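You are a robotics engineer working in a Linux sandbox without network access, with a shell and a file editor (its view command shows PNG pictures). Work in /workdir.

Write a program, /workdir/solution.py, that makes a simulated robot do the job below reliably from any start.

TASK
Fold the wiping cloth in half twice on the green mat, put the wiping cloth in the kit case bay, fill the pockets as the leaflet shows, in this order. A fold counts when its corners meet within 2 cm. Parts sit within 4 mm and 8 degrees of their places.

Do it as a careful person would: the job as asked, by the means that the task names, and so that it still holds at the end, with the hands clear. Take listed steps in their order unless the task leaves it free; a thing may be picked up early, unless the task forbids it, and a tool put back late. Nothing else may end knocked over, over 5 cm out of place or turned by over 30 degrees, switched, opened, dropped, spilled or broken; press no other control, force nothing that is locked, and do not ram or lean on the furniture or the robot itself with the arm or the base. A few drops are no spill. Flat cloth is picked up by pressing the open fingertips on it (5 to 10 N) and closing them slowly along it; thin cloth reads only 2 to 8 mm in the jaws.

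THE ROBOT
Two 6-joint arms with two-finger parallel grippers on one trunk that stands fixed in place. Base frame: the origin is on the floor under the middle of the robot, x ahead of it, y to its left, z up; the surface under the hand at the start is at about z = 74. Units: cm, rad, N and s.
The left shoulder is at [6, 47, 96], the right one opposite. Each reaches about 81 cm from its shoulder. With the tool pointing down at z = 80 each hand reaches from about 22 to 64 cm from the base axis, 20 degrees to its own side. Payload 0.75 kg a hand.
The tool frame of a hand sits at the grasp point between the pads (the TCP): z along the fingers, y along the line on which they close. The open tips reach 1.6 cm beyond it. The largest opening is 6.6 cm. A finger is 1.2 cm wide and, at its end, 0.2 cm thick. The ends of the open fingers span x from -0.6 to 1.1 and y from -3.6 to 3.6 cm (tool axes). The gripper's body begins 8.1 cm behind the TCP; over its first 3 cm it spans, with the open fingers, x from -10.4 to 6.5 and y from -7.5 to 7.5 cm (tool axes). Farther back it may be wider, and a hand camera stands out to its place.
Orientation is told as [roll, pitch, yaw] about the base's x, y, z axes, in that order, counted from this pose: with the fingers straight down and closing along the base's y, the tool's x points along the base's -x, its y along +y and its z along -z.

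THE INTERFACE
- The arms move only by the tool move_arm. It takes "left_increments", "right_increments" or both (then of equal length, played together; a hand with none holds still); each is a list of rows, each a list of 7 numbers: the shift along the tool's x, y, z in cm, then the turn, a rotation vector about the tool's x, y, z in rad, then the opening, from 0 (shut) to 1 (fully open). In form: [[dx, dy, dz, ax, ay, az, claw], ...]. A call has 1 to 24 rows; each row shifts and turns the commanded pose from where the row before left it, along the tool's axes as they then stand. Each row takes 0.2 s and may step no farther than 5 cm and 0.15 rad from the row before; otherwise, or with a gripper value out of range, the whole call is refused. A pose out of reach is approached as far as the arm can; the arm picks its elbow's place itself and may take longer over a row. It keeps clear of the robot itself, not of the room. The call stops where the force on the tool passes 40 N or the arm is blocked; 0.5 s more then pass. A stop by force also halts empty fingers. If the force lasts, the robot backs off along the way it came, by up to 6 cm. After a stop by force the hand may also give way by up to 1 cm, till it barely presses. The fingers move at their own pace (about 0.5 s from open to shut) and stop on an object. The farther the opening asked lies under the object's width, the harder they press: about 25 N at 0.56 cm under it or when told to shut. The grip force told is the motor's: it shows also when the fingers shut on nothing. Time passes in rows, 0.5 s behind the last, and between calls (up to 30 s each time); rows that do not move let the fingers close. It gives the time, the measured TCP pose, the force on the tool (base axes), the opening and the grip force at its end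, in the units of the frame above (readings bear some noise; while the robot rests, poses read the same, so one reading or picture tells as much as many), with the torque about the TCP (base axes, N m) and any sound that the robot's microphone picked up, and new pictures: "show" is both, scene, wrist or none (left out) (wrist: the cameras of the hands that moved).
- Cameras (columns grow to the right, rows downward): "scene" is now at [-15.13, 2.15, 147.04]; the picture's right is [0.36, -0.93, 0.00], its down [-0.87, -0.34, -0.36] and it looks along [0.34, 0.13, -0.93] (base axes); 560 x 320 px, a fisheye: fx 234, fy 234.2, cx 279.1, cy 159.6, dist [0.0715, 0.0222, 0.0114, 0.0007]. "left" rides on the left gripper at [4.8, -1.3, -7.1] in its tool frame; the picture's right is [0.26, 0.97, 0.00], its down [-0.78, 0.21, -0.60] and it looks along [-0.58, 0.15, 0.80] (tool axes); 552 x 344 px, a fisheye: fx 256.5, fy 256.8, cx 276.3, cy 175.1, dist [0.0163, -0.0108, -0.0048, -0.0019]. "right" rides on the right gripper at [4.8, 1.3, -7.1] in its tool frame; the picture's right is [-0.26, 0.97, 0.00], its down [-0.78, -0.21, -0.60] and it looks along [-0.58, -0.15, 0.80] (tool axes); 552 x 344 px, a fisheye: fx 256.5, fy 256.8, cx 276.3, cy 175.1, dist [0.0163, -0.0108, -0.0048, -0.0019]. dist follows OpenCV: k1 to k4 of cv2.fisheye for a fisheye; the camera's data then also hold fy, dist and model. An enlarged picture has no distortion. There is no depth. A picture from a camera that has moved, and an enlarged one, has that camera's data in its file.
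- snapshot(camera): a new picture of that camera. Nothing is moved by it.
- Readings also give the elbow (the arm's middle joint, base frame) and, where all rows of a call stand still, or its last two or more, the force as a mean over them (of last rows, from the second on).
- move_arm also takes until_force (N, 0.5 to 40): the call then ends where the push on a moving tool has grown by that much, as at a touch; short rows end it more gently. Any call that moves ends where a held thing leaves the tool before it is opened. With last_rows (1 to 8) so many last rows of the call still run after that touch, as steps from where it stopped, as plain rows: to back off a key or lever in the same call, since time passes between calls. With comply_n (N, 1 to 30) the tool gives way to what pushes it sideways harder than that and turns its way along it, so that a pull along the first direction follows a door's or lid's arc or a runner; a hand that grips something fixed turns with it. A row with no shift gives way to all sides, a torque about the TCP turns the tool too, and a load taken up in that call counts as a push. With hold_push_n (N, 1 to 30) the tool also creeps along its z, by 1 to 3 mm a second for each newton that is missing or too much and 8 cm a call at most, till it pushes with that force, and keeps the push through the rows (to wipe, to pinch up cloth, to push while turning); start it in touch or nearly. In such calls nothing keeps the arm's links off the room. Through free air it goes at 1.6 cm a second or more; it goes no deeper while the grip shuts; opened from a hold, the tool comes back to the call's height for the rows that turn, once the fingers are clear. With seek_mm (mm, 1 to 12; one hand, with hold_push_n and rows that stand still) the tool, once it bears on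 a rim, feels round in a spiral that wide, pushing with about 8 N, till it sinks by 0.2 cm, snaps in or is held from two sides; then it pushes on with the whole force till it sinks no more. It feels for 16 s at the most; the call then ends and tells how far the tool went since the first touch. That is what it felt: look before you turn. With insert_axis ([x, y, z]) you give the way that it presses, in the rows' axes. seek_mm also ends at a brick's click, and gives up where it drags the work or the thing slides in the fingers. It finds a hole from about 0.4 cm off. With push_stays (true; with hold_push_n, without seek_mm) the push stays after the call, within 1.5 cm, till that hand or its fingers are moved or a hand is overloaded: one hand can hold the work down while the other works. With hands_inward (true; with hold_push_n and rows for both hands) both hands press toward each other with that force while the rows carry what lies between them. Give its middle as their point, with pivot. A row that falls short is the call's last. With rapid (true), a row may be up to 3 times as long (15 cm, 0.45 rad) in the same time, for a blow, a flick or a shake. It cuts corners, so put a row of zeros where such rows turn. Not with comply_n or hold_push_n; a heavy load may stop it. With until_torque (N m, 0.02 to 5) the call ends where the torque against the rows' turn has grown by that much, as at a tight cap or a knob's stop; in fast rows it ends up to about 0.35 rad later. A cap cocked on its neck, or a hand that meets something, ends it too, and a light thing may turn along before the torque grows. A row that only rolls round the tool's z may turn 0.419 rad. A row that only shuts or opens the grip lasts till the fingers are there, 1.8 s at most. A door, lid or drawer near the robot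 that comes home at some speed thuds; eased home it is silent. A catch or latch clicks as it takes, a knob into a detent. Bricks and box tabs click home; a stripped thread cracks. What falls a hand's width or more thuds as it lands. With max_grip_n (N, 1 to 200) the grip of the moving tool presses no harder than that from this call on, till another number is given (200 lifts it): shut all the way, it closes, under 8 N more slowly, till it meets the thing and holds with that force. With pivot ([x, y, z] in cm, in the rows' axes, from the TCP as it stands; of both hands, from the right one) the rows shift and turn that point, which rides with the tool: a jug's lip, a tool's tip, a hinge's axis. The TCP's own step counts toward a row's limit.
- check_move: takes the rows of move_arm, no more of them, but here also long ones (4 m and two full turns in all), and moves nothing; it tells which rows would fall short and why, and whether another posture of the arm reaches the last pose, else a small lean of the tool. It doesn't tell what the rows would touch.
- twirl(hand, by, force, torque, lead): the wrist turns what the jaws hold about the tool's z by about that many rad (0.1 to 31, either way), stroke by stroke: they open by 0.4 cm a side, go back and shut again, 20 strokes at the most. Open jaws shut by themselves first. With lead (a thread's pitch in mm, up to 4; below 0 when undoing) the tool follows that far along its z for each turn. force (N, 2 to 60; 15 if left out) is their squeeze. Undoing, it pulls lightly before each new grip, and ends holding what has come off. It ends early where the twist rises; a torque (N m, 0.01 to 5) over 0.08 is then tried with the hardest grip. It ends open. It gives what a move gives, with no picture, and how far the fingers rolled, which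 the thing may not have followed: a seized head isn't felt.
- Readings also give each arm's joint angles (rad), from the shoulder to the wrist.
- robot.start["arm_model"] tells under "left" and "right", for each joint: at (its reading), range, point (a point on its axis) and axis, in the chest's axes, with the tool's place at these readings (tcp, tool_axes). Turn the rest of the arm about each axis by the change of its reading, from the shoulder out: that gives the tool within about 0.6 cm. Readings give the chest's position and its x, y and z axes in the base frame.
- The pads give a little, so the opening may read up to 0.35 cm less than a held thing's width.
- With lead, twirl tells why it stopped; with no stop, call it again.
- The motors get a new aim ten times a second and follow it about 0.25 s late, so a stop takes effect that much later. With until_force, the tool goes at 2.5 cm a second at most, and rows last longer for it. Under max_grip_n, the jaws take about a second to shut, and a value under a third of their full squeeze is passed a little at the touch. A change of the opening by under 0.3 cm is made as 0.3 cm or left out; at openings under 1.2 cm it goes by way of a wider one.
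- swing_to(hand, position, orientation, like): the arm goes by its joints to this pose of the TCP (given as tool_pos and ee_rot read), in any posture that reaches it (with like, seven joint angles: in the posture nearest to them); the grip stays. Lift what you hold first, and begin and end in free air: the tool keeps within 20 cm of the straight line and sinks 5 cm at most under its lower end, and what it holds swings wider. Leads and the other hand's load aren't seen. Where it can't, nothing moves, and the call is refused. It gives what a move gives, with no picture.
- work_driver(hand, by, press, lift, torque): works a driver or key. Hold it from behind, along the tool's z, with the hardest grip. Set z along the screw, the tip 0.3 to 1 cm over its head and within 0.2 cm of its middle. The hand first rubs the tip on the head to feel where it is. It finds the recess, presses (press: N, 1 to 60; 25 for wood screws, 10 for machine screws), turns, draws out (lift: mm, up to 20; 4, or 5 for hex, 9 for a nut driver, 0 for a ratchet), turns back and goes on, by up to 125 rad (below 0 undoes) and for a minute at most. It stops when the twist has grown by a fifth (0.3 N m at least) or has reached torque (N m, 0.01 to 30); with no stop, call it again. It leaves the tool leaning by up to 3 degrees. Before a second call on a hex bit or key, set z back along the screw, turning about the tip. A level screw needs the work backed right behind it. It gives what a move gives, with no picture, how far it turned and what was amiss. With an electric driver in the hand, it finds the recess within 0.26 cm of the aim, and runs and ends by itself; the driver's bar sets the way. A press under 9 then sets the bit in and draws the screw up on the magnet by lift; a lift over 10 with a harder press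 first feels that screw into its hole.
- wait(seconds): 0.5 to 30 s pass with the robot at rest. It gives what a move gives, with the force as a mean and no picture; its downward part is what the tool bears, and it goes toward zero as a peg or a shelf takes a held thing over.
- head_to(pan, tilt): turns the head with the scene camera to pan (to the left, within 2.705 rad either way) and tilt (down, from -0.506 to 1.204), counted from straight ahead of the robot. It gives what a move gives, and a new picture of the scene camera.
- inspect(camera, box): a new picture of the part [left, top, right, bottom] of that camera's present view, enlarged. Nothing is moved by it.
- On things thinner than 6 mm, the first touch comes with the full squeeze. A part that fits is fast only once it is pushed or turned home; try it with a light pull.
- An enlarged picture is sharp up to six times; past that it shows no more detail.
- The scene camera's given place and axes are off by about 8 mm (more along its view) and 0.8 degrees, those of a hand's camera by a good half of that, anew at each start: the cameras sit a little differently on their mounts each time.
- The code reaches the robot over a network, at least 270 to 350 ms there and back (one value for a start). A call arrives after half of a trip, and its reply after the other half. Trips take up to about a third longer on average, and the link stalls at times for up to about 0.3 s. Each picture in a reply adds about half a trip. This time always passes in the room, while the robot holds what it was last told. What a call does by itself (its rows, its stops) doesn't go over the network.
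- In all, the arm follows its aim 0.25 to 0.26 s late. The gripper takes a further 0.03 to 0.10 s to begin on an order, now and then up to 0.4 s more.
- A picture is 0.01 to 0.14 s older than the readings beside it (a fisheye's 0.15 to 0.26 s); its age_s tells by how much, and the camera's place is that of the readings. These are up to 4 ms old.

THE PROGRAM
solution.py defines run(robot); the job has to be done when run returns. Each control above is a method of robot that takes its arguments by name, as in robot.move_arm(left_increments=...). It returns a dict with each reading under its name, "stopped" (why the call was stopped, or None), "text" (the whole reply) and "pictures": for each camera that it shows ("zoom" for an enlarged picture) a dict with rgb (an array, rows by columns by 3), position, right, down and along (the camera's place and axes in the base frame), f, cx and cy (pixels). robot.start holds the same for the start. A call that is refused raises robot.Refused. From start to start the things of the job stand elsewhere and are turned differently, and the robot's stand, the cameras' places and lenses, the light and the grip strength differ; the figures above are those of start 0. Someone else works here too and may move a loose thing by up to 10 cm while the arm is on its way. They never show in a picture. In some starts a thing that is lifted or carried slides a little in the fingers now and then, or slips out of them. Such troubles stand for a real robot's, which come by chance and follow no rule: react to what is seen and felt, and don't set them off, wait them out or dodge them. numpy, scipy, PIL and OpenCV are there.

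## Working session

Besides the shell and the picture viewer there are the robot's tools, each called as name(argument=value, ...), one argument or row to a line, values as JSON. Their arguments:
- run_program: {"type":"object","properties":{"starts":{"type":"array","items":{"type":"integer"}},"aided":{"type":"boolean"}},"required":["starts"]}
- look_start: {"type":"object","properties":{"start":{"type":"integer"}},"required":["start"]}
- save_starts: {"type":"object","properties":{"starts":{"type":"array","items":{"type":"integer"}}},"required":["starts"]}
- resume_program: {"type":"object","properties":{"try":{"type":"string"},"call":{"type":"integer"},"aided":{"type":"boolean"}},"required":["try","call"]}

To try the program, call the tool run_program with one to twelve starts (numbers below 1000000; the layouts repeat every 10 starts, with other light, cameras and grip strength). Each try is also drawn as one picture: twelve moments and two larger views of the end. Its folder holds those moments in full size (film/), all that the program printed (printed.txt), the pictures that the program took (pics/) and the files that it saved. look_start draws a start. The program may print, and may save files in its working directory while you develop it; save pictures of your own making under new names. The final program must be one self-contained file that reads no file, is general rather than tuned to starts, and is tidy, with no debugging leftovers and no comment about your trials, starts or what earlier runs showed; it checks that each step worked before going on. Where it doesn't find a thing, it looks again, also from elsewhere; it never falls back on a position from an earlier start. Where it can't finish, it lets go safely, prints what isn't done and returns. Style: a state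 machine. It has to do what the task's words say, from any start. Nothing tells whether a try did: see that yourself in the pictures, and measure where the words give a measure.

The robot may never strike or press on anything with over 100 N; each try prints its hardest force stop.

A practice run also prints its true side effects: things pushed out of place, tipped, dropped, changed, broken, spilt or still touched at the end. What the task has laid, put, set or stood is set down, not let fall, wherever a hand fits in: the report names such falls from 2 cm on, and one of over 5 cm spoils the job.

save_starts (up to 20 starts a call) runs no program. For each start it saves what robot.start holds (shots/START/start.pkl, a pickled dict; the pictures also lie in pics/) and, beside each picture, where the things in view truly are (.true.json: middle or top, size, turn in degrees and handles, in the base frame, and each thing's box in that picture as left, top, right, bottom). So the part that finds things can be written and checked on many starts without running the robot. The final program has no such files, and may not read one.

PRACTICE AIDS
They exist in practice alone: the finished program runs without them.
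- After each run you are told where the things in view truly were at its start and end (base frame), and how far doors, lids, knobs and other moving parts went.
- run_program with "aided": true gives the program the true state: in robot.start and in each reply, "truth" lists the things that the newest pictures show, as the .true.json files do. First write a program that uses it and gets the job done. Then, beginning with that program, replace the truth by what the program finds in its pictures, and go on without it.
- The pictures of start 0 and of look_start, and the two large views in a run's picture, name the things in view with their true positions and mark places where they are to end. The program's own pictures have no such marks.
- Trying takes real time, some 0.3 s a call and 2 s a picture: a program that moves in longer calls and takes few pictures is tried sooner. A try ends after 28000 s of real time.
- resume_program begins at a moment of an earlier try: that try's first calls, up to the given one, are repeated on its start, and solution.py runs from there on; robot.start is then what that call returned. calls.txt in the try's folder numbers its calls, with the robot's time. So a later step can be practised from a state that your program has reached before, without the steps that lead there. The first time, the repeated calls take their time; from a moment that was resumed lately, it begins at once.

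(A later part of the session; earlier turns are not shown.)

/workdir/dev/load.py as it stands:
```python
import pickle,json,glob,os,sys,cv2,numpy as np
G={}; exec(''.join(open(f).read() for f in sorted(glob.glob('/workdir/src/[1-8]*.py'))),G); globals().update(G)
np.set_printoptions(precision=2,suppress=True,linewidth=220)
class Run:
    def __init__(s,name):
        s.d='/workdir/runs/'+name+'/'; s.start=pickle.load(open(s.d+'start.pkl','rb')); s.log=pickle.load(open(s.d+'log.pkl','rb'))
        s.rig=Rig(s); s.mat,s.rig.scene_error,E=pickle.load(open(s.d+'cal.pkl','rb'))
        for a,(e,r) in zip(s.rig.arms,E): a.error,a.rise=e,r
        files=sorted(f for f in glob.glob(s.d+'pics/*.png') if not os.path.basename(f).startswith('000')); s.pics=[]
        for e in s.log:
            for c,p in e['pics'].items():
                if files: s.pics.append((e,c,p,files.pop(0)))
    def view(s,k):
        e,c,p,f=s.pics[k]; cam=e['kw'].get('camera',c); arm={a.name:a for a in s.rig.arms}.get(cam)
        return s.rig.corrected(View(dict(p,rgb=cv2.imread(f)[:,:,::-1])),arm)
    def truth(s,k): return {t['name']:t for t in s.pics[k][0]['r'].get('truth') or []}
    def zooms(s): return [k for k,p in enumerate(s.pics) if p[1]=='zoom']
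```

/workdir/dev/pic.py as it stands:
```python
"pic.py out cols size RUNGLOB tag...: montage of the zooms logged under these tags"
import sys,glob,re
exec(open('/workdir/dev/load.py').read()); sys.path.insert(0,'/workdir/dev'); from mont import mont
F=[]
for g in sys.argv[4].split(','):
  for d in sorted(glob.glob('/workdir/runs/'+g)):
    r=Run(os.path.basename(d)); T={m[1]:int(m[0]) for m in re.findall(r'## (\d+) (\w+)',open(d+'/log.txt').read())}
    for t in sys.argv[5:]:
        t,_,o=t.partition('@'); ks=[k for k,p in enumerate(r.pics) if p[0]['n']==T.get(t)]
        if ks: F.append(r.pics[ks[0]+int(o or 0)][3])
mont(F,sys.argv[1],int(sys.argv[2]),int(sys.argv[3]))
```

run_program(
  starts=[0,1,42,53,64,75,86,97,108,119,130,51],
  aided=true,
)

```text
start 0: the program ran to its end; ended at 108 s after 68 calls; force stops 0; side effects: none; picture: runs/044_start0/film.png
truly, at the start (base frame, cm): wiping cloth middle [48.6, 9.9, 74.1], its own corners [[30.6, 25.4, 74.1], [33.3, -6.9, 74.1], [65.5, -4.9, 74.1], [62.9, 27.3, 74.1]], 100% lying open; green mat top [48.5, 10.0, 74.0], turned -90.0 degrees; kit case bay top [52.5, -25.7, 74.4], turned 86.0 degrees; kit case middle [46.6, -25.3, 76.0], turned 86.0 degrees; air duster can middle [72.6, 31.2, 78.8], turned -16.0 degrees; swab tube middle [32.3, 37.9, 78.2], turned -21.0 degrees; solvent bottle middle [58.7, 54.8, 78.2], turned -72.0 degrees; grease stick middle [49.1, 57.6, 77.7], turned 135.0 degrees; wipes box middle [37.7, 56.0, 76.9], turned -66.0 degrees; ferrule cleaner middle [59.5, 42.1, 78.0], turned 2.0 degrees; eye loupe middle [31.7, 58.3, 76.5], turned 137.0 degrees; dust cap pot middle [51.2, 33.6, 76.5], turned 147.0 degrees
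truly, at the end (base frame, cm): wiping cloth middle [48.6, 9.9, 74.1], its own corners [[30.6, 25.4, 74.1], [33.3, -6.9, 74.1], [65.5, -4.9, 74.1], [62.9, 27.3, 74.1]], 100% lying open; green mat top [48.5, 10.0, 74.0], turned -90.0 degrees; kit case bay top [52.5, -25.7, 74.4], turned 86.0 degrees; kit case middle [46.6, -25.3, 76.0], turned 86.0 degrees; air duster can middle [72.6, 31.2, 78.8], turned -16.0 degrees; swab tube middle [32.3, 37.9, 78.2], turned -21.0 degrees; solvent bottle middle [58.7, 54.8, 78.2], turned -72.0 degrees; grease stick middle [49.1, 57.6, 77.7], turned 135.0 degrees; wipes box middle [37.7, 56.0, 76.9], turned -66.0 degrees; ferrule cleaner middle [59.5, 42.1, 78.0], turned 2.0 degrees; eye loupe middle [31.7, 58.3, 76.5], turned 137.0 degrees; dust cap pot middle [51.2, 33.6, 76.5], turned 147.0 degrees

start 1: the program ran to its end; ended at 101 s after 68 calls; force stops 1, the hardest at 40 N; side effects: none; picture: runs/044_start1/film.png
truly, at the start (base frame, cm): wiping cloth middle [48.6, -0.1, 74.1], its own corners [[30.6, 15.3, 74.1], [33.2, -16.9, 74.1], [65.5, -14.9, 74.1], [62.9, 17.3, 74.1]], 100% lying open; green mat top [48.5, 0.0, 74.0], turned -90.0 degrees; kit case bay top [41.4, -34.6, 74.4], turned -110.0 degrees; kit case middle [46.9, -36.6, 76.0], turned -110.0 degrees; air duster can middle [58.2, 45.7, 78.8], turned 67.0 degrees; swab tube middle [27.6, 26.1, 78.2], turned 11.0 degrees; solvent bottle middle [38.5, 38.1, 78.2], turned -166.0 degrees; grease stick middle [49.1, 36.4, 77.7], turned -159.0 degrees; wipes box middle [48.0, 29.0, 76.9], turned 17.0 degrees; ferrule cleaner middle [68.4, 27.1, 78.0], turned -70.0 degrees; eye loupe middle [55.3, 38.1, 76.5], turned -148.0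 degrees; dust cap pot middle [63.0, 27.1, 76.5], turned -57.0 degrees
truly, at the end (base frame, cm): wiping cloth middle [48.6, -0.1, 74.1], its own corners [[30.6, 15.3, 74.1], [33.2, -16.9, 74.1], [65.5, -14.9, 74.1], [62.9, 17.3, 74.1]], 100% lying open; green mat top [48.5, 0.0, 74.0], turned -90.0 degrees; kit case bay top [41.4, -34.6, 74.4], turned -110.0 degrees; kit case middle [46.9, -36.6, 76.0], turned -110.0 degrees; air duster can middle [58.2, 45.7, 78.8], turned 67.0 degrees; swab tube middle [27.6, 26.1, 78.2], turned 11.0 degrees; solvent bottle middle [38.5, 38.1, 78.2], turned -166.0 degrees; grease stick middle [49.1, 36.4, 77.7], turned -159.0 degrees; wipes box middle [48.0, 29.0, 76.9], turned 17.0 degrees; ferrule cleaner middle [68.4, 27.1, 78.0], turned -70.0 degrees; eye loupe middle [55.3, 38.1, 76.5], turned -148.0 degrees; dust cap pot middle [63.0, 27.1, 76.5], turned -57.0 degrees

start 42: the program ran to its end; ended at 89 s after 63 calls; force stops 1, the hardest at 40 N; side effects: none; picture: runs/044_start42/film.png
truly, at the start (base frame, cm): wiping cloth middle [46.5, 2.5, 74.1], its own corners [[28.0, 17.2, 74.1], [31.8, -14.9, 74.1], [63.9, -11.7, 74.1], [60.1, 20.4, 74.1]], 100% lying open; green mat top [48.5, 0.0, 74.0], turned -90.0 degrees; kit case bay top [45.9, -32.8, 74.4], turned -87.0 degrees; kit case middle [51.8, -32.4, 76.0], turned -87.0 degrees; air duster can middle [33.8, 42.9, 78.8], turned 108.0 degrees; swab tube middle [44.9, 26.8, 78.2], turned 20.0 degrees; solvent bottle middle [50.8, 31.5, 78.2], turned 27.0 degrees; grease stick middle [67.7, 42.3, 77.7], turned 81.0 degrees; wipes box middle [47.7, 41.3, 76.9], turned -134.0 degrees; ferrule cleaner middle [68.7, 27.5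, 78.0], turned 110.0 degrees; eye loupe middle [54.2, 44.1, 76.5], turned -32.0 degrees; dust cap pot middle [31.2, 31.9, 76.5], turned -146.0 degrees
truly, at the end (base frame, cm): wiping cloth middle [46.5, 2.5, 74.1], its own corners [[28.0, 17.2, 74.1], [31.8, -14.9, 74.1], [63.9, -11.7, 74.1], [60.1, 20.4, 74.1]], 100% lying open; green mat top [48.5, 0.0, 74.0], turned -90.0 degrees; kit case bay top [45.9, -32.8, 74.4], turned -87.0 degrees; kit case middle [51.8, -32.4, 76.0], turned -87.0 degrees; air duster can middle [33.8, 42.9, 78.8], turned 108.0 degrees; swab tube middle [44.9, 26.8, 78.2], turned 20.0 degrees; solvent bottle middle [50.8, 31.5, 78.2], turned 27.0 degrees; wipes box middle [47.7, 41.3, 76.9], turned -134.0 degrees; ferrule cleaner middle [68.7, 27.5, 78.0], turned 110.0 degrees; eye loupe middle [54.2, 44.1, 76.5], turned -32.0 degrees; dust cap pot middle [31.2, 31.9, 76.5], turned -146.0 degrees; yellow coax plug middle [50.3, -56.6, 74.7], turned -93.0 degrees; yellow coax jumper middle [58.9, -59.0, 74.3]; yellow coax plug middle [50.3, -61.4, 74.7], turned -91.0 degrees; black coax plug middle [42.7, -56.6, 74.7], turned 86.0 degrees; blue coax plug middle [59.9, -68.3, 74.7], turned 1.0 degrees

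start 53: the program ran to its end; ended at 93 s after 63 calls; force stops 1, the hardest at 41 N; side effects: none; picture: runs/044_start53/film.png
truly, at the start (base frame, cm): wiping cloth middle [39.8, 6.1, 74.1], its own corners [[24.3, 23.9, 74.1], [22.4, -8.4, 74.1], [54.5, -10.9, 74.1], [56.5, 21.3, 74.1]], 100% lying open; green mat top [43.5, 5.0, 74.0], turned -90.0 degrees; kit case bay top [40.2, -36.2, 74.4], turned -89.0 degrees; kit case middle [46.1, -36.2, 76.0], turned -89.0 degrees; air duster can middle [51.9, 37.9, 78.8], turned -20.0 degrees; swab tube middle [30.0, 34.2, 78.2], turned 108.0 degrees; solvent bottle middle [65.4, 30.3, 78.2], turned 106.0 degrees; grease stick middle [59.5, 32.1, 77.7], turned -95.0 degrees; wipes box middle [35.9, 50.6, 76.9], turned -119.0 degrees; ferrule cleaner middle [23.8, 36.1, 78.0], turned 35.0 degrees; eye loupe middle [42.4, 40.3, 76.5], turned 45.0 degrees; dust cap pot middle [68.0, 43.3, 76.5], turned 7.0 degrees
truly, at the end (base frame, cm): wiping cloth middle [39.8, 6.1, 74.1], its own corners [[24.3, 23.9, 74.1], [22.4, -8.4, 74.1], [54.5, -10.9, 74.1], [56.5, 21.3, 74.1]], 100% lying open; green mat top [43.5, 5.0, 74.0], turned -90.0 degrees; kit case bay top [40.2, -36.2, 74.4], turned -89.0 degrees; kit case middle [46.1, -36.2, 76.0], turned -89.0 degrees; air duster can middle [51.9, 37.9, 78.8], turned -20.0 degrees; swab tube middle [30.0, 34.2, 78.2], turned 108.0 degrees; solvent bottle middle [65.4, 30.3, 78.2], turned 106.0 degrees; grease stick middle [59.5, 32.1, 77.7], turned -95.0 degrees; wipes box middle [35.9, 50.6, 76.9], turned -119.0 degrees; ferrule cleaner middle [23.8, 36.1, 78.0], turned 35.0 degrees; eye loupe middle [42.4, 40.3, 76.5], turned 45.0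 degrees; dust cap pot middle [68.0, 43.3, 76.5], turned 7.0 degrees; yellow coax jumper middle [53.9, -54.0, 74.3]; yellow coax plug middle [45.3, -51.6, 74.7], turned -93.0 degrees; yellow coax plug middle [45.3, -56.4, 74.7], turned -91.0 degrees; blue coax plug middle [54.9, -63.3, 74.7], turned 1.0 degrees

start 64: the program ran to its end; ended at 92 s after 63 calls; force stops 1, the hardest at 40 N; side effects: none; picture: runs/044_start64/film.png
truly, at the start (base frame, cm): wiping cloth middle [47.5, 5.6, 74.1], its own corners [[28.5, 19.8, 74.1], [33.4, -12.2, 74.1], [65.4, -8.0, 74.4], [60.6, 24.0, 74.1]], 100% lying open; green mat top [43.5, 5.0, 74.0], turned -90.0 degrees; kit case bay top [45.4, -33.8, 74.4], turned 98.0 degrees; kit case middle [39.6, -34.6, 76.0], turned 98.0 degrees; air duster can middle [30.9, 41.7, 78.8], turned 116.0 degrees; swab tube middle [68.7, 23.4, 78.2], turned -51.0 degrees; solvent bottle middle [59.3, 37.6, 78.2], turned 132.0 degrees; grease stick middle [23.5, 36.2, 77.7], turned 58.0 degrees; wipes box middle [29.0, 33.7, 76.9], turned -106.0 degrees; ferrule cleaner middle [35.6, 28.7, 78.0], turned -95.0 degrees; eye loupe middle [44.8, 30.7, 76.5], turned 34.0 degrees; dust cap pot middle [52.9, 41.4, 76.5], turned 78.0 degrees
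truly, at the end (base frame, cm): wiping cloth middle [47.5, 5.6, 74.1], its own corners [[28.5, 19.8, 74.1], [33.4, -12.2, 74.1], [65.4, -8.0, 74.4], [60.6, 24.0, 74.1]], 100% lying open; green mat top [43.5, 5.0, 74.0], turned -90.0 degrees; kit case bay top [45.4, -33.8, 74.4], turned 98.0 degrees; kit case middle [39.6, -34.6, 76.0], turned 98.0 degrees; air duster can middle [30.9, 41.7, 78.8], turned 116.0 degrees; swab tube middle [68.7, 23.4, 78.2], turned -51.0 degrees; solvent bottle middle [59.3, 37.6, 78.2], turned 132.0 degrees; grease stick middle [23.5, 36.2, 77.7], turned 58.0 degrees; wipes box middle [29.0, 33.7, 76.9], turned -106.0 degrees; ferrule cleaner middle [35.6, 28.7, 78.0], turned -95.0 degrees; eye loupe middle [44.8, 30.7, 76.5], turned 34.0 degrees; dust cap pot middle [52.9, 41.4, 76.5], turned 78.0 degrees; black coax plug middle [37.7, -51.6, 74.7], turned 86.0 degrees; black coax jumper middle [29.1, -54.0, 74.3]; black coax plug middle [37.7, -56.4, 74.7], turned 85.0 degrees; leaflet middle [73.6, -22.4, 87.3], turned -92.0 degrees

start 75: the program ran to its end; ended at 89 s after 63 calls; force stops 1, the hardest at 40 N; side effects: none; picture: runs/044_start75/film.png
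truly, at the start (base frame, cm): wiping cloth middle [51.0, 3.8, 74.1], its own corners [[34.1, 20.3, 74.1], [34.7, -12.0, 74.1], [67.0, -12.1, 74.1], [66.5, 20.2, 74.1]], 100% lying open; green mat top [48.5, 0.0, 74.0], turned -90.0 degrees; kit case bay top [45.5, -30.7, 74.4], turned -175.0 degrees; kit case middle [46.0, -36.6, 76.0], turned -175.0 degrees; air duster can middle [63.5, 35.5, 78.8], turned 47.0 degrees; swab tube middle [46.2, 27.2, 78.2], turned -122.0 degrees; solvent bottle middle [68.9, 28.1, 78.2], turned 156.0 degrees; grease stick middle [70.5, 36.6, 77.7], turned -84.0 degrees; wipes box middle [50.7, 36.4, 76.9], turned 174.0 degrees; ferrule cleaner middle [32.8, 40.3, 78.0], turned -67.0 degrees; eye loupe middle [73.7, 21.3, 76.5], turned -116.0 degrees; dust cap pot middle [35.2, 29.7, 76.5], turned 148.0 degrees
truly, at the end (base frame, cm): wiping cloth middle [51.0, 3.8, 74.1], its own corners [[34.1, 20.3, 74.1], [34.7, -12.0, 74.1], [67.0, -12.1, 74.1], [66.5, 20.2, 74.1]], 100% lying open; green mat top [48.5, 0.0, 74.0], turned -90.0 degrees; kit case bay top [45.5, -30.7, 74.4], turned -175.0 degrees; kit case middle [46.0, -36.6, 76.0], turned -175.0 degrees; air duster can middle [63.5, 35.5, 78.8], turned 47.0 degrees; swab tube middle [46.2, 27.2, 78.2], turned -122.0 degrees; solvent bottle middle [68.9, 28.1, 78.2], turned 156.0 degrees; ferrule cleaner middle [32.8, 40.3, 78.0], turned -67.0 degrees; eye loupe middle [73.7, 21.3, 76.5], turned -116.0 degrees; dust cap pot middle [35.2, 29.7, 76.5], turned 148.0 degrees; black coax plug middle [42.7, -56.6, 74.7], turned 86.0 degrees; black coax jumper middle [34.1, -59.0, 74.3]; yellow coax plug middle [50.3, -56.6, 74.7], turned -93.0 degrees; black coax plug middle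 [42.7, -61.4, 74.7], turned 85.0 degrees; yellow coax plug middle [50.3, -61.4, 74.7], turned -91.0 degrees; yellow coax jumper middle [58.9, -59.0, 74.3]

start 86: the program ran to its end; ended at 95 s after 63 calls; force stops 1, the hardest at 41 N; side effects: none; picture: runs/044_start86/film.png
truly, at the start (base frame, cm): wiping cloth middle [43.2, 8.7, 74.1], its own corners [[24.7, 23.4, 74.1], [28.5, -8.7, 74.1], [60.6, -5.4, 74.1], [56.8, 26.6, 74.1]], 100% lying open; green mat top [43.5, 5.0, 74.0], turned -90.0 degrees; kit case bay top [38.0, -32.7, 74.4], turned -91.0 degrees; kit case middle [43.9, -32.8, 76.0], turned -91.0 degrees; air duster can middle [29.5, 54.3, 78.8], turned -9.0 degrees; swab tube middle [46.1, 38.1, 78.2], turned -157.0 degrees; solvent bottle middle [63.3, 42.7, 78.2], turned -18.0 degrees; grease stick middle [50.5, 29.3, 77.7], turned -138.0 degrees; wipes box middle [54.1, 36.0, 76.9], turned -44.0 degrees; ferrule cleaner middle [27.6, 43.0, 78.0], turned -79.0 degrees; eye loupe middle [36.3, 33.0, 76.5], turned 168.0 degrees; dust cap pot middle [27.9, 32.9, 76.5], turned 120.0 degrees
truly, at the end (base frame, cm): wiping cloth middle [43.2, 8.7, 74.1], its own corners [[24.7, 23.4, 74.1], [28.5, -8.7, 74.1], [60.6, -5.4, 74.1], [56.8, 26.6, 74.1]], 100% lying open; green mat top [43.5, 5.0, 74.0], turned -90.0 degrees; kit case bay top [38.0, -32.7, 74.4], turned -91.0 degrees; kit case middle [43.9, -32.8, 76.0], turned -91.0 degrees; air duster can middle [29.5, 54.3, 78.8], turned -9.0 degrees; swab tube middle [46.1, 38.1, 78.2], turned -157.0 degrees; grease stick middle [50.5, 29.3, 77.7], turned -138.0 degrees; wipes box middle [54.1, 36.0, 76.9], turned -44.0 degrees; ferrule cleaner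 middle [27.6, 43.0, 78.0], turned -79.0 degrees; eye loupe middle [36.3, 33.0, 76.5], turned 168.0 degrees; dust cap pot middle [27.9, 32.9, 76.5], turned 120.0 degrees; yellow coax plug middle [45.3, -51.6, 74.7], turned -93.0 degrees; yellow coax jumper middle [53.9, -54.0, 74.3]; yellow coax plug middle [45.3, -56.4, 74.7], turned -91.0 degrees; black coax plug middle [37.7, -51.6, 74.7], turned 86.0 degrees; black coax plug middle [37.7, -56.4, 74.7], turned 85.0 degrees

start 97: the program ran to its end; ended at 91 s after 63 calls; force stops 1, the hardest at 40 N; side effects: none; picture: runs/044_start97/film.png
truly, at the start (base frame, cm): wiping cloth middle [43.6, 4.9, 74.1], its own corners [[25.6, 20.4, 74.1], [28.3, -11.9, 74.1], [60.5, -9.9, 74.1], [57.9, 22.3, 74.1]], 100% lying open; green mat top [43.5, 5.0, 74.0], turned -90.0 degrees; kit case bay top [32.6, -28.8, 74.4], turned -83.0 degrees; kit case middle [38.5, -28.1, 76.0], turned -83.0 degrees; air duster can middle [67.7, 31.7, 78.8], turned 178.0 degrees; swab tube middle [55.0, 39.2, 78.2], turned 94.0 degrees; solvent bottle middle [62.0, 41.6, 78.2], turned -97.0 degrees; grease stick middle [45.6, 43.5, 77.7], turned -135.0 degrees; wipes box middle [23.9, 32.2, 76.9], turned 119.0 degrees; ferrule cleaner middle [22.7, 38.9, 78.0], turned 66.0 degrees; eye loupe middle [36.2, 40.8, 76.5], turned 111.0 degrees; dust cap pot middle [40.3, 29.4, 76.5], turned 153.0 degrees; leaflet middle [71.1, -24.3, 87.3], turned -90.0 degrees
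truly, at the end (base frame, cm): wiping cloth middle [43.6, 4.9, 74.1], its own corners [[25.6, 20.4, 74.1], [28.3, -11.9, 74.1], [60.5, -9.9, 74.1], [57.9, 22.3, 74.1]], 100% lying open; green mat top [43.5, 5.0, 74.0], turned -90.0 degrees; kit case bay top [32.6, -28.8, 74.4], turned -83.0 degrees; kit case middle [38.5, -28.1, 76.0], turned -83.0 degrees; air duster can middle [67.7, 31.7, 78.8], turned 178.0 degrees; swab tube middle [55.0, 39.2, 78.2], turned 94.0 degrees; solvent bottle middle [62.0, 41.6, 78.2], turned -97.0 degrees; grease stick middle [45.6, 43.5, 77.7], turned -135.0 degrees; wipes box middle [23.9, 32.2, 76.9], turned 119.0 degrees; ferrule cleaner middle [22.7, 38.9, 78.0], turned 66.0 degrees; eye loupe middle [36.2, 40.8, 76.5], turned 111.0 degrees; dust cap pot middle [40.3, 29.4, 76.5], turned 153.0 degrees; yellow coax plug middle [45.3, -51.6, 74.7], turned -93.0 degrees; black coax plug middle [37.7, -51.6, 74.7], turned 86.0 degrees; yellow coax jumper middle [53.9, -54.0, 74.3]; yellow coax plug middle [45.3, -56.4, 74.7], turned -91.0 degrees

start 108: the program ran to its end; ended at 95 s after 63 calls; force stops 1, the hardest at 48 N; side effects: none; picture: runs/044_start108/film.png
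truly, at the start (base frame, cm): wiping cloth middle [48.6, -0.1, 74.1], its own corners [[30.6, 15.3, 74.1], [33.2, -16.9, 74.1], [65.5, -14.9, 74.1], [62.9, 17.3, 74.1]], 100% lying open; green mat top [48.5, 0.0, 74.0], turned -90.0 degrees; kit case bay top [41.8, -32.9, 74.4], turned -96.0 degrees; kit case middle [47.6, -33.5, 76.0], turned -96.0 degrees; air duster can middle [44.8, 29.6, 78.8], turned 157.0 degrees; swab tube middle [57.2, 37.9, 78.2], turned 38.0 degrees; solvent bottle middle [71.9, 23.8, 78.2], turned -29.0 degrees; grease stick middle [65.0, 27.0, 77.7], turned -102.0 degrees; wipes box middle [45.1, 46.9, 76.9], turned 16.0 degrees; ferrule cleaner middle [29.2, 33.0, 78.0], turned -178.0 degrees; eye loupe middle [36.5, 38.9, 76.5], turned -155.0 degrees; dust cap pot middle [30.0, 27.2, 76.5], turned 41.0 degrees
truly, at the end (base frame, cm): wiping cloth middle [48.6, -0.1, 74.1], its own corners [[30.6, 15.3, 74.1], [33.2, -16.9, 74.1], [65.5, -14.9, 74.1], [62.9, 17.3, 74.1]], 100% lying open; green mat top [48.5, 0.0, 74.0], turned -90.0 degrees; kit case bay top [41.8, -32.9, 74.4], turned -96.0 degrees; kit case middle [47.6, -33.5, 76.0], turned -96.0 degrees; air duster can middle [44.8, 29.6, 78.8], turned 157.0 degrees; solvent bottle middle [71.9, 23.8, 78.2], turned -29.0 degrees; grease stick middle [65.0, 27.0, 77.7], turned -102.0 degrees; wipes box middle [45.1, 46.9, 76.9], turned 16.0 degrees; ferrule cleaner middle [29.2, 33.0, 78.0], turned -178.0 degrees; eye loupe middle [36.5, 38.9, 76.5], turned -155.0 degrees; dust cap pot middle [30.0, 27.2, 76.5], turned 41.0 degrees; yellow coax plug middle [50.3, -56.6, 74.7], turned -93.0 degrees; black coax plug middle [42.7, -56.6, 74.7], turned 86.0 degrees; yellow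 coax jumper middle [58.9, -59.0, 74.3]; yellow coax plug middle [50.3, -61.4, 74.7], turned -91.0 degrees; black coax plug middle [42.7, -61.4, 74.7], turned 85.0 degrees

start 119: the program ran to its end; ended at 93 s after 63 calls; force stops 1, the hardest at 40 N; side effects: none; picture: runs/044_start119/film.png
truly, at the start (base frame, cm): wiping cloth middle [44.6, -0.9, 74.1], its own corners [[30.2, 17.8, 74.1], [26.3, -14.3, 74.1], [58.3, -18.8, 74.1], [62.2, 13.3, 74.1]], 100% lying open; green mat top [48.5, 0.0, 74.0], turned -90.0 degrees; kit case bay top [42.6, -38.0, 74.4], turned -76.0 degrees; kit case middle [48.4, -36.5, 76.0], turned -76.0 degrees; air duster can middle [40.0, 27.9, 78.8], turned 179.0 degrees; swab tube middle [34.0, 39.7, 78.2], turned -139.0 degrees; solvent bottle middle [31.2, 33.3, 78.2], turned 16.0 degrees; grease stick middle [50.8, 37.9, 77.7], turned -91.0 degrees; wipes box middle [58.6, 46.1, 76.9], turned -178.0 degrees; ferrule cleaner middle [54.2, 30.2, 78.0], turned -49.0 degrees; eye loupe middle [75.5, 21.2, 76.5], turned -29.0 degrees; dust cap pot middle [40.5, 35.8, 76.5], turned -48.0 degrees
truly, at the end (base frame, cm): wiping cloth middle [44.6, -0.9, 74.1], its own corners [[30.2, 17.8, 74.1], [26.3, -14.3, 74.1], [58.3, -18.8, 74.1], [62.2, 13.3, 74.1]], 100% lying open; green mat top [48.5, 0.0, 74.0], turned -90.0 degrees; kit case bay top [42.6, -38.0, 74.4], turned -76.0 degrees; kit case middle [48.4, -36.5, 76.0], turned -76.0 degrees; air duster can middle [40.0, 27.9, 78.8], turned 179.0 degrees; swab tube middle [34.0, 39.7, 78.2], turned -139.0 degrees; solvent bottle middle [31.2, 33.3, 78.2], turned 16.0 degrees; grease stick middle [50.8, 37.9, 77.7], turned -91.0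 degrees; wipes box middle [58.6, 46.1, 76.9], turned -178.0 degrees; ferrule cleaner middle [54.2, 30.2, 78.0], turned -49.0 degrees; eye loupe middle [75.5, 21.2, 76.5], turned -29.0 degrees; dust cap pot middle [40.5, 35.8, 76.5], turned -48.0 degrees; yellow coax plug middle [50.3, -56.6, 74.7], turned -93.0 degrees; yellow coax jumper middle [58.9, -59.0, 74.3]; yellow coax plug middle [50.3, -61.4, 74.7], turned -91.0 degrees; black coax plug middle [42.7, -61.4, 74.7], turned 85.0 degrees

start 130: the program ran to its end; ended at 98 s after 63 calls; force stops 0; side effects: none; picture: runs/044_start130/film.png
truly, at the start (base frame, cm): wiping cloth middle [48.6, 9.9, 74.1], its own corners [[30.6, 25.3, 74.1], [33.3, -6.9, 74.1], [65.5, -4.9, 74.1], [62.9, 27.3, 74.1]], 100% lying open; green mat top [48.5, 10.0, 74.0], turned -90.0 degrees; kit case bay top [52.5, -25.8, 74.4], turned 86.0 degrees; kit case middle [46.6, -25.3, 76.0], turned 86.0 degrees; air duster can middle [72.6, 31.2, 78.8], turned -16.0 degrees; swab tube middle [32.3, 37.9, 78.2], turned -21.0 degrees; solvent bottle middle [58.7, 54.7, 78.2], turned -72.0 degrees; grease stick middle [49.1, 57.6, 77.7], turned 135.0 degrees; wipes box middle [37.7, 56.0, 76.9], turned -66.0 degrees; ferrule cleaner middle [59.5, 42.1, 78.0], turned 2.0 degrees; eye loupe middle [31.7, 58.3, 76.5], turned 137.0 degrees; dust cap pot middle [51.2, 33.6, 76.5], turned 147.0 degrees
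truly, at the end (base frame, cm): wiping cloth middle [48.6, 9.9, 74.1], its own corners [[30.6, 25.3, 74.1], [33.3, -6.9, 74.1], [65.5, -4.9, 74.1], [62.9, 27.3, 74.1]], 100% lying open; green mat top [48.5, 10.0, 74.0], turned -90.0 degrees; kit case bay top [52.5, -25.8, 74.4], turned 86.0 degrees; kit case middle [46.6, -25.3, 76.0], turned 86.0 degrees; air duster can middle [72.6, 31.2, 78.8], turned -16.0 degrees; swab tube middle [32.3, 37.9, 78.2], turned -21.0 degrees; solvent bottle middle [58.7, 54.7, 78.2], turned -72.0 degrees; grease stick middle [49.1, 57.6, 77.7], turned 135.0 degrees; wipes box middle [37.7, 56.0, 76.9], turned -66.0 degrees; ferrule cleaner middle [59.5, 42.1, 78.0], turned 2.0 degrees; eye loupe middle [31.7, 58.3, 76.5], turned 137.0 degrees; dust cap pot middle [51.2, 33.6, 76.5], turned 147.0 degrees; black coax jumper middle [34.1, -49.0, 74.3]; leaflet middle [77.6, -9.1, 87.3], turned -85.0 degrees; yellow coax jumper middle [58.9, -49.0, 74.3]

start 51: the program ran to its end; ended at 89 s after 63 calls; force stops 1, the hardest at 48 N; side effects: none; picture: runs/044_start51/film.png
truly, at the start (base frame, cm): wiping cloth middle [48.6, -0.1, 74.1], its own corners [[30.6, 15.3, 74.1], [33.2, -16.9, 74.1], [65.5, -14.9, 74.1], [62.9, 17.3, 74.1]], 100% lying open; green mat top [48.5, 0.0, 74.0], turned -90.0 degrees; kit case bay top [41.4, -34.6, 74.4], turned -110.0 degrees; kit case middle [46.9, -36.6, 76.0], turned -110.0 degrees; air duster can middle [58.2, 45.7, 78.8], turned 67.0 degrees; swab tube middle [27.6, 26.1, 78.2], turned 11.0 degrees; solvent bottle middle [38.5, 38.1, 78.2], turned -166.0 degrees; grease stick middle [49.1, 36.4, 77.7], turned -159.0 degrees; wipes box middle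 [48.0, 29.0, 76.9], turned 17.0 degrees; ferrule cleaner middle [68.4, 27.1, 78.0], turned -70.0 degrees; eye loupe middle [55.3, 38.1, 76.5], turned -148.0 degrees; dust cap pot middle [63.0, 27.1, 76.5], turned -57.0 degrees
truly, at the end (base frame, cm): wiping cloth middle [48.6, -0.1, 74.1], its own corners [[30.6, 15.3, 74.1], [33.2, -16.9, 74.1], [65.5, -14.9, 74.1], [62.9, 17.3, 74.1]], 100% lying open; green mat top [48.5, 0.0, 74.0], turned -90.0 degrees; kit case bay top [41.4, -34.6, 74.4], turned -110.0 degrees; kit case middle [46.9, -36.6, 76.0], turned -110.0 degrees; air duster can middle [58.2, 45.7, 78.8], turned 67.0 degrees; swab tube middle [27.6, 26.1, 78.2], turned 11.0 degrees; solvent bottle middle [38.5, 38.1, 78.2], turned -166.0 degrees; grease stick middle [49.1, 36.4, 77.7], turned -159.0 degrees; wipes box middle [48.0, 29.0, 76.9], turned 17.0 degrees; ferrule cleaner middle [68.4, 27.1, 78.0], turned -70.0 degrees; eye loupe middle [55.3, 38.1, 76.5], turned -148.0 degrees; dust cap pot middle [63.0, 27.1, 76.5], turned -57.0 degrees; yellow coax plug middle [50.3, -56.6, 74.7], turned -93.0 degrees; black coax plug middle [42.7, -56.6, 74.7], turned 86.0 degrees; yellow coax plug middle [50.3, -61.4, 74.7], turned -91.0 degrees; yellow coax jumper middle [58.9, -59.0, 74.3]
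```

```bash
cd /workdir; grep -E '!!' runs/044_*/log.txt | cut -c1-200; python3 dev/pic.py view/a.png 4 460 '044_*' all; python3 dev/pic.py view/b.png 4 460 '044_start0,044_start97' Z0 Z1 Z2 Z3 Z4 Z5 Z6 Z7
```

```text
runs/044_start0/log.txt:   !! 29 move_arm None ['left hand out of reach, approached as far as the arm can: row 17 (row 17: the arm is stretched; short by 0.6 cm and 0.0 rad)']
runs/044_start0/log.txt:   !! 33 move_arm None ['left hand out of reach, approached as far as the arm can: row 1 (row 1: the arm is stretched; short by 3.7 cm and 0.0 rad)']
runs/044_start1/log.txt:   !! 22 move_arm stopped in row 18 (left hand): the force on the tool passed its limit at 40 N (the readings are from after the stop); the commanded pose is now the measured o
runs/044_start1/log.txt:   !! 51 move_arm None ['left hand out of reach, approached as far as the arm can: row 8 (row 8: the arm is stretched; short by 0.8 cm and 0.017 rad)']
runs/044_start1/log.txt:   !! 55 move_arm None ['left hand out of reach, approached as far as the arm can: row 1 (row 1: the arm is stretched; short by 1.7 cm and 0.0 rad)']
runs/044_start1/log.txt:   !! 67 move_arm None ['right hand out of reach, approached as far as the arm can: row 7 (row 7: joint 6 at its end (1 is at the shoulder); short by 0.2 cm and 0.07 rad)']
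runs/044_start108/log.txt:   !! 22 move_arm stopped in row 18 (left hand): the force on the tool passed its limit at 48 N (the readings are from after the stop); the commanded pose is now the measured
runs/044_start108/log.txt:   !! 38 move_arm None ['left hand out of reach, approached as far as the arm can: row 18 (row 18: the arm is stretched; short by 1.2 cm and 0.035 rad)']
runs/044_start108/log.txt:   !! 41 move_arm None ['left hand out of reach, approached as far as the arm can: row 1 (row 1: the arm is stretched; short by 1.0 cm and 0.0 rad)']
runs/044_start108/log.txt:   !! 42 move_arm None ['left hand out of reach, approached as far as the arm can: row 12 (row 12: the arm is stretched; short by 0.3 cm and 0.035 rad)']
runs/044_start108/log.txt:   !! 46 move_arm None ['left hand out of reach, approached as far as the arm can: row 1 (row 1: the arm is stretched; short by 1.4 cm and 0.0 rad)']
runs/044_start119/log.txt:   !! 22 move_arm stopped in row 17 (left hand): the force on the tool passed its limit at 40 N (the readings are from after the stop); the commanded pose is now the measured
runs/044_start119/log.txt:   !! 56 move_arm None ['left hand out of reach, approached as far as the arm can: row 17 (row 17: the arm is stretched; short by 0.7 cm and 0.017 rad)']
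runs/044_start119/log.txt:   !! 59 move_arm None ['left hand out of reach, approached as far as the arm can: row 1 (row 1: the arm is stretched; short by 0.9 cm and 0.0 rad)']
runs/044_start130/log.txt:   !! 29 move_arm None ['left hand out of reach, approached as far as the arm can: row 17 (row 17: the arm is stretched; short by 0.9 cm and 0.017 rad)']
runs/044_start130/log.txt:   !! 33 move_arm None ['left hand out of reach, approached as far as the arm can: row 1 (row 1: the arm is stretched; short by 3.1 cm and 0.0 rad)']
runs/044_start42/log.txt:   !! 22 move_arm stopped in row 18 (left hand): the force on the tool passed its limit at 40 N (the readings are from after the stop); the commanded pose is now the measured 
runs/044_start42/log.txt:   !! 42 move_arm None ['right hand out of reach, approached as far as the arm can: row 13 (row 13: the arm is stretched; short by 0.6 cm and 0.122 rad)']
runs/044_start42/log.txt:   !! 46 move_arm None ['left hand out of reach, approached as far as the arm can: row 1 (row 1: the arm is stretched; short by 1.7 cm and 0.0 rad)']
runs/044_start42/log.txt:   !! 51 move_arm None ['left hand out of reach, approached as far as the arm can: row 8 (row 8: the arm is stretched; short by 0.6 cm and 0.0 rad)']
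runs/044_start42/log.txt:   !! 55 move_arm None ['left hand out of reach, approached as far as the arm can: row 1 (row 1: the arm is stretched; short by 1.1 cm and 0.0 rad)']
runs/044_start51/log.txt:   !! 22 move_arm stopped in row 18 (left hand): the force on the tool passed its limit at 48 N (the readings are from after the stop); the commanded pose is now the measured 
runs/044_start51/log.txt:   !! 51 move_arm None ['left hand out of reach, approached as far as the arm can: row 8 (row 8: the arm is stretched; short by 0.4 cm and 0.0 rad)']
runs/044_start51/log.txt:   !! 55 move_arm None ['left hand out of reach, approached as far as the arm can: row 1 (row 1: the arm is stretched; short by 1.5 cm and 0.0 rad)']
runs/044_start53/log.txt:   !! 22 move_arm stopped in row 18 (left hand): the force on the tool passed its limit at 41 N (the readings are from after the stop); the commanded pose is now the measured 
runs/044_start64/log.txt:   !! 22 move_arm stopped in row 18 (left hand): the force on the tool passed its limit at 40 N (the readings are from after the stop); the commanded pose is now the measured 
runs/044_start64/log.txt:   !! 34 move_arm None ['left hand out of reach, approached as far as the arm can: row 11 (row 11: the arm is stretched; short by 0.3 cm and 0.0 rad)']
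runs/044_start64/log.txt:   !! 37 move_arm None ['left hand out of reach, approached as far as the arm can: row 1 (row 1: the arm is stretched; short by 3.4 cm and 0.0 rad)']
runs/044_start75/log.txt:   !! 22 move_arm stopped in row 18 (left hand): the force on the tool passed its limit at 40 N (the readings are from after the stop); the commanded pose is now the measured 
runs/044_start75/log.txt:   !! 42 move_arm None ['left hand out of reach, approached as far as the arm can: row 11 (row 11: the arm is stretched; short by 0.6 cm and 0.017 rad)']
runs/044_start75/log.txt:   !! 46 move_arm None ['left hand out of reach, approached as far as the arm can: row 1 (row 1: the arm is stretched; short by 1.5 cm and 0.0 rad)']
runs/044_start75/log.txt:   !! 56 move_arm None ['left hand out of reach, approached as far as the arm can: row 18 (row 18: the arm is stretched; short by 1.7 cm and 0.017 rad)']
runs/044_start75/log.txt:   !! 59 move_arm None ['left hand out of reach, approached as far as the arm can: row 1 (row 1: the arm is stretched; short by 1.1 cm and 0.0 rad)']
runs/044_start86/log.txt:   !! 22 move_arm stopped in row 18 (left hand): the force on the tool passed its limit at 41 N (the readings are from after the stop); the commanded pose is now the measured 
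runs/044_start97/log.txt:   !! 22 move_arm stopped in row 18 (left hand): the force on the tool passed its limit at 40 N (the readings are from after the stop); the commanded pose is now the measured 
runs/044_start97/log.txt:   !! 29 move_arm None ['left hand out of reach, approached as far as the arm can: row 16 (row 16: the arm is stretched; short by 0.8 cm and 0.017 rad)']
runs/044_start97/log.txt:   !! 33 move_arm None ['left hand out of reach, approached as far as the arm can: row 1 (row 1: the arm is stretched; short by 3.6 cm and 0.0 rad)']
```

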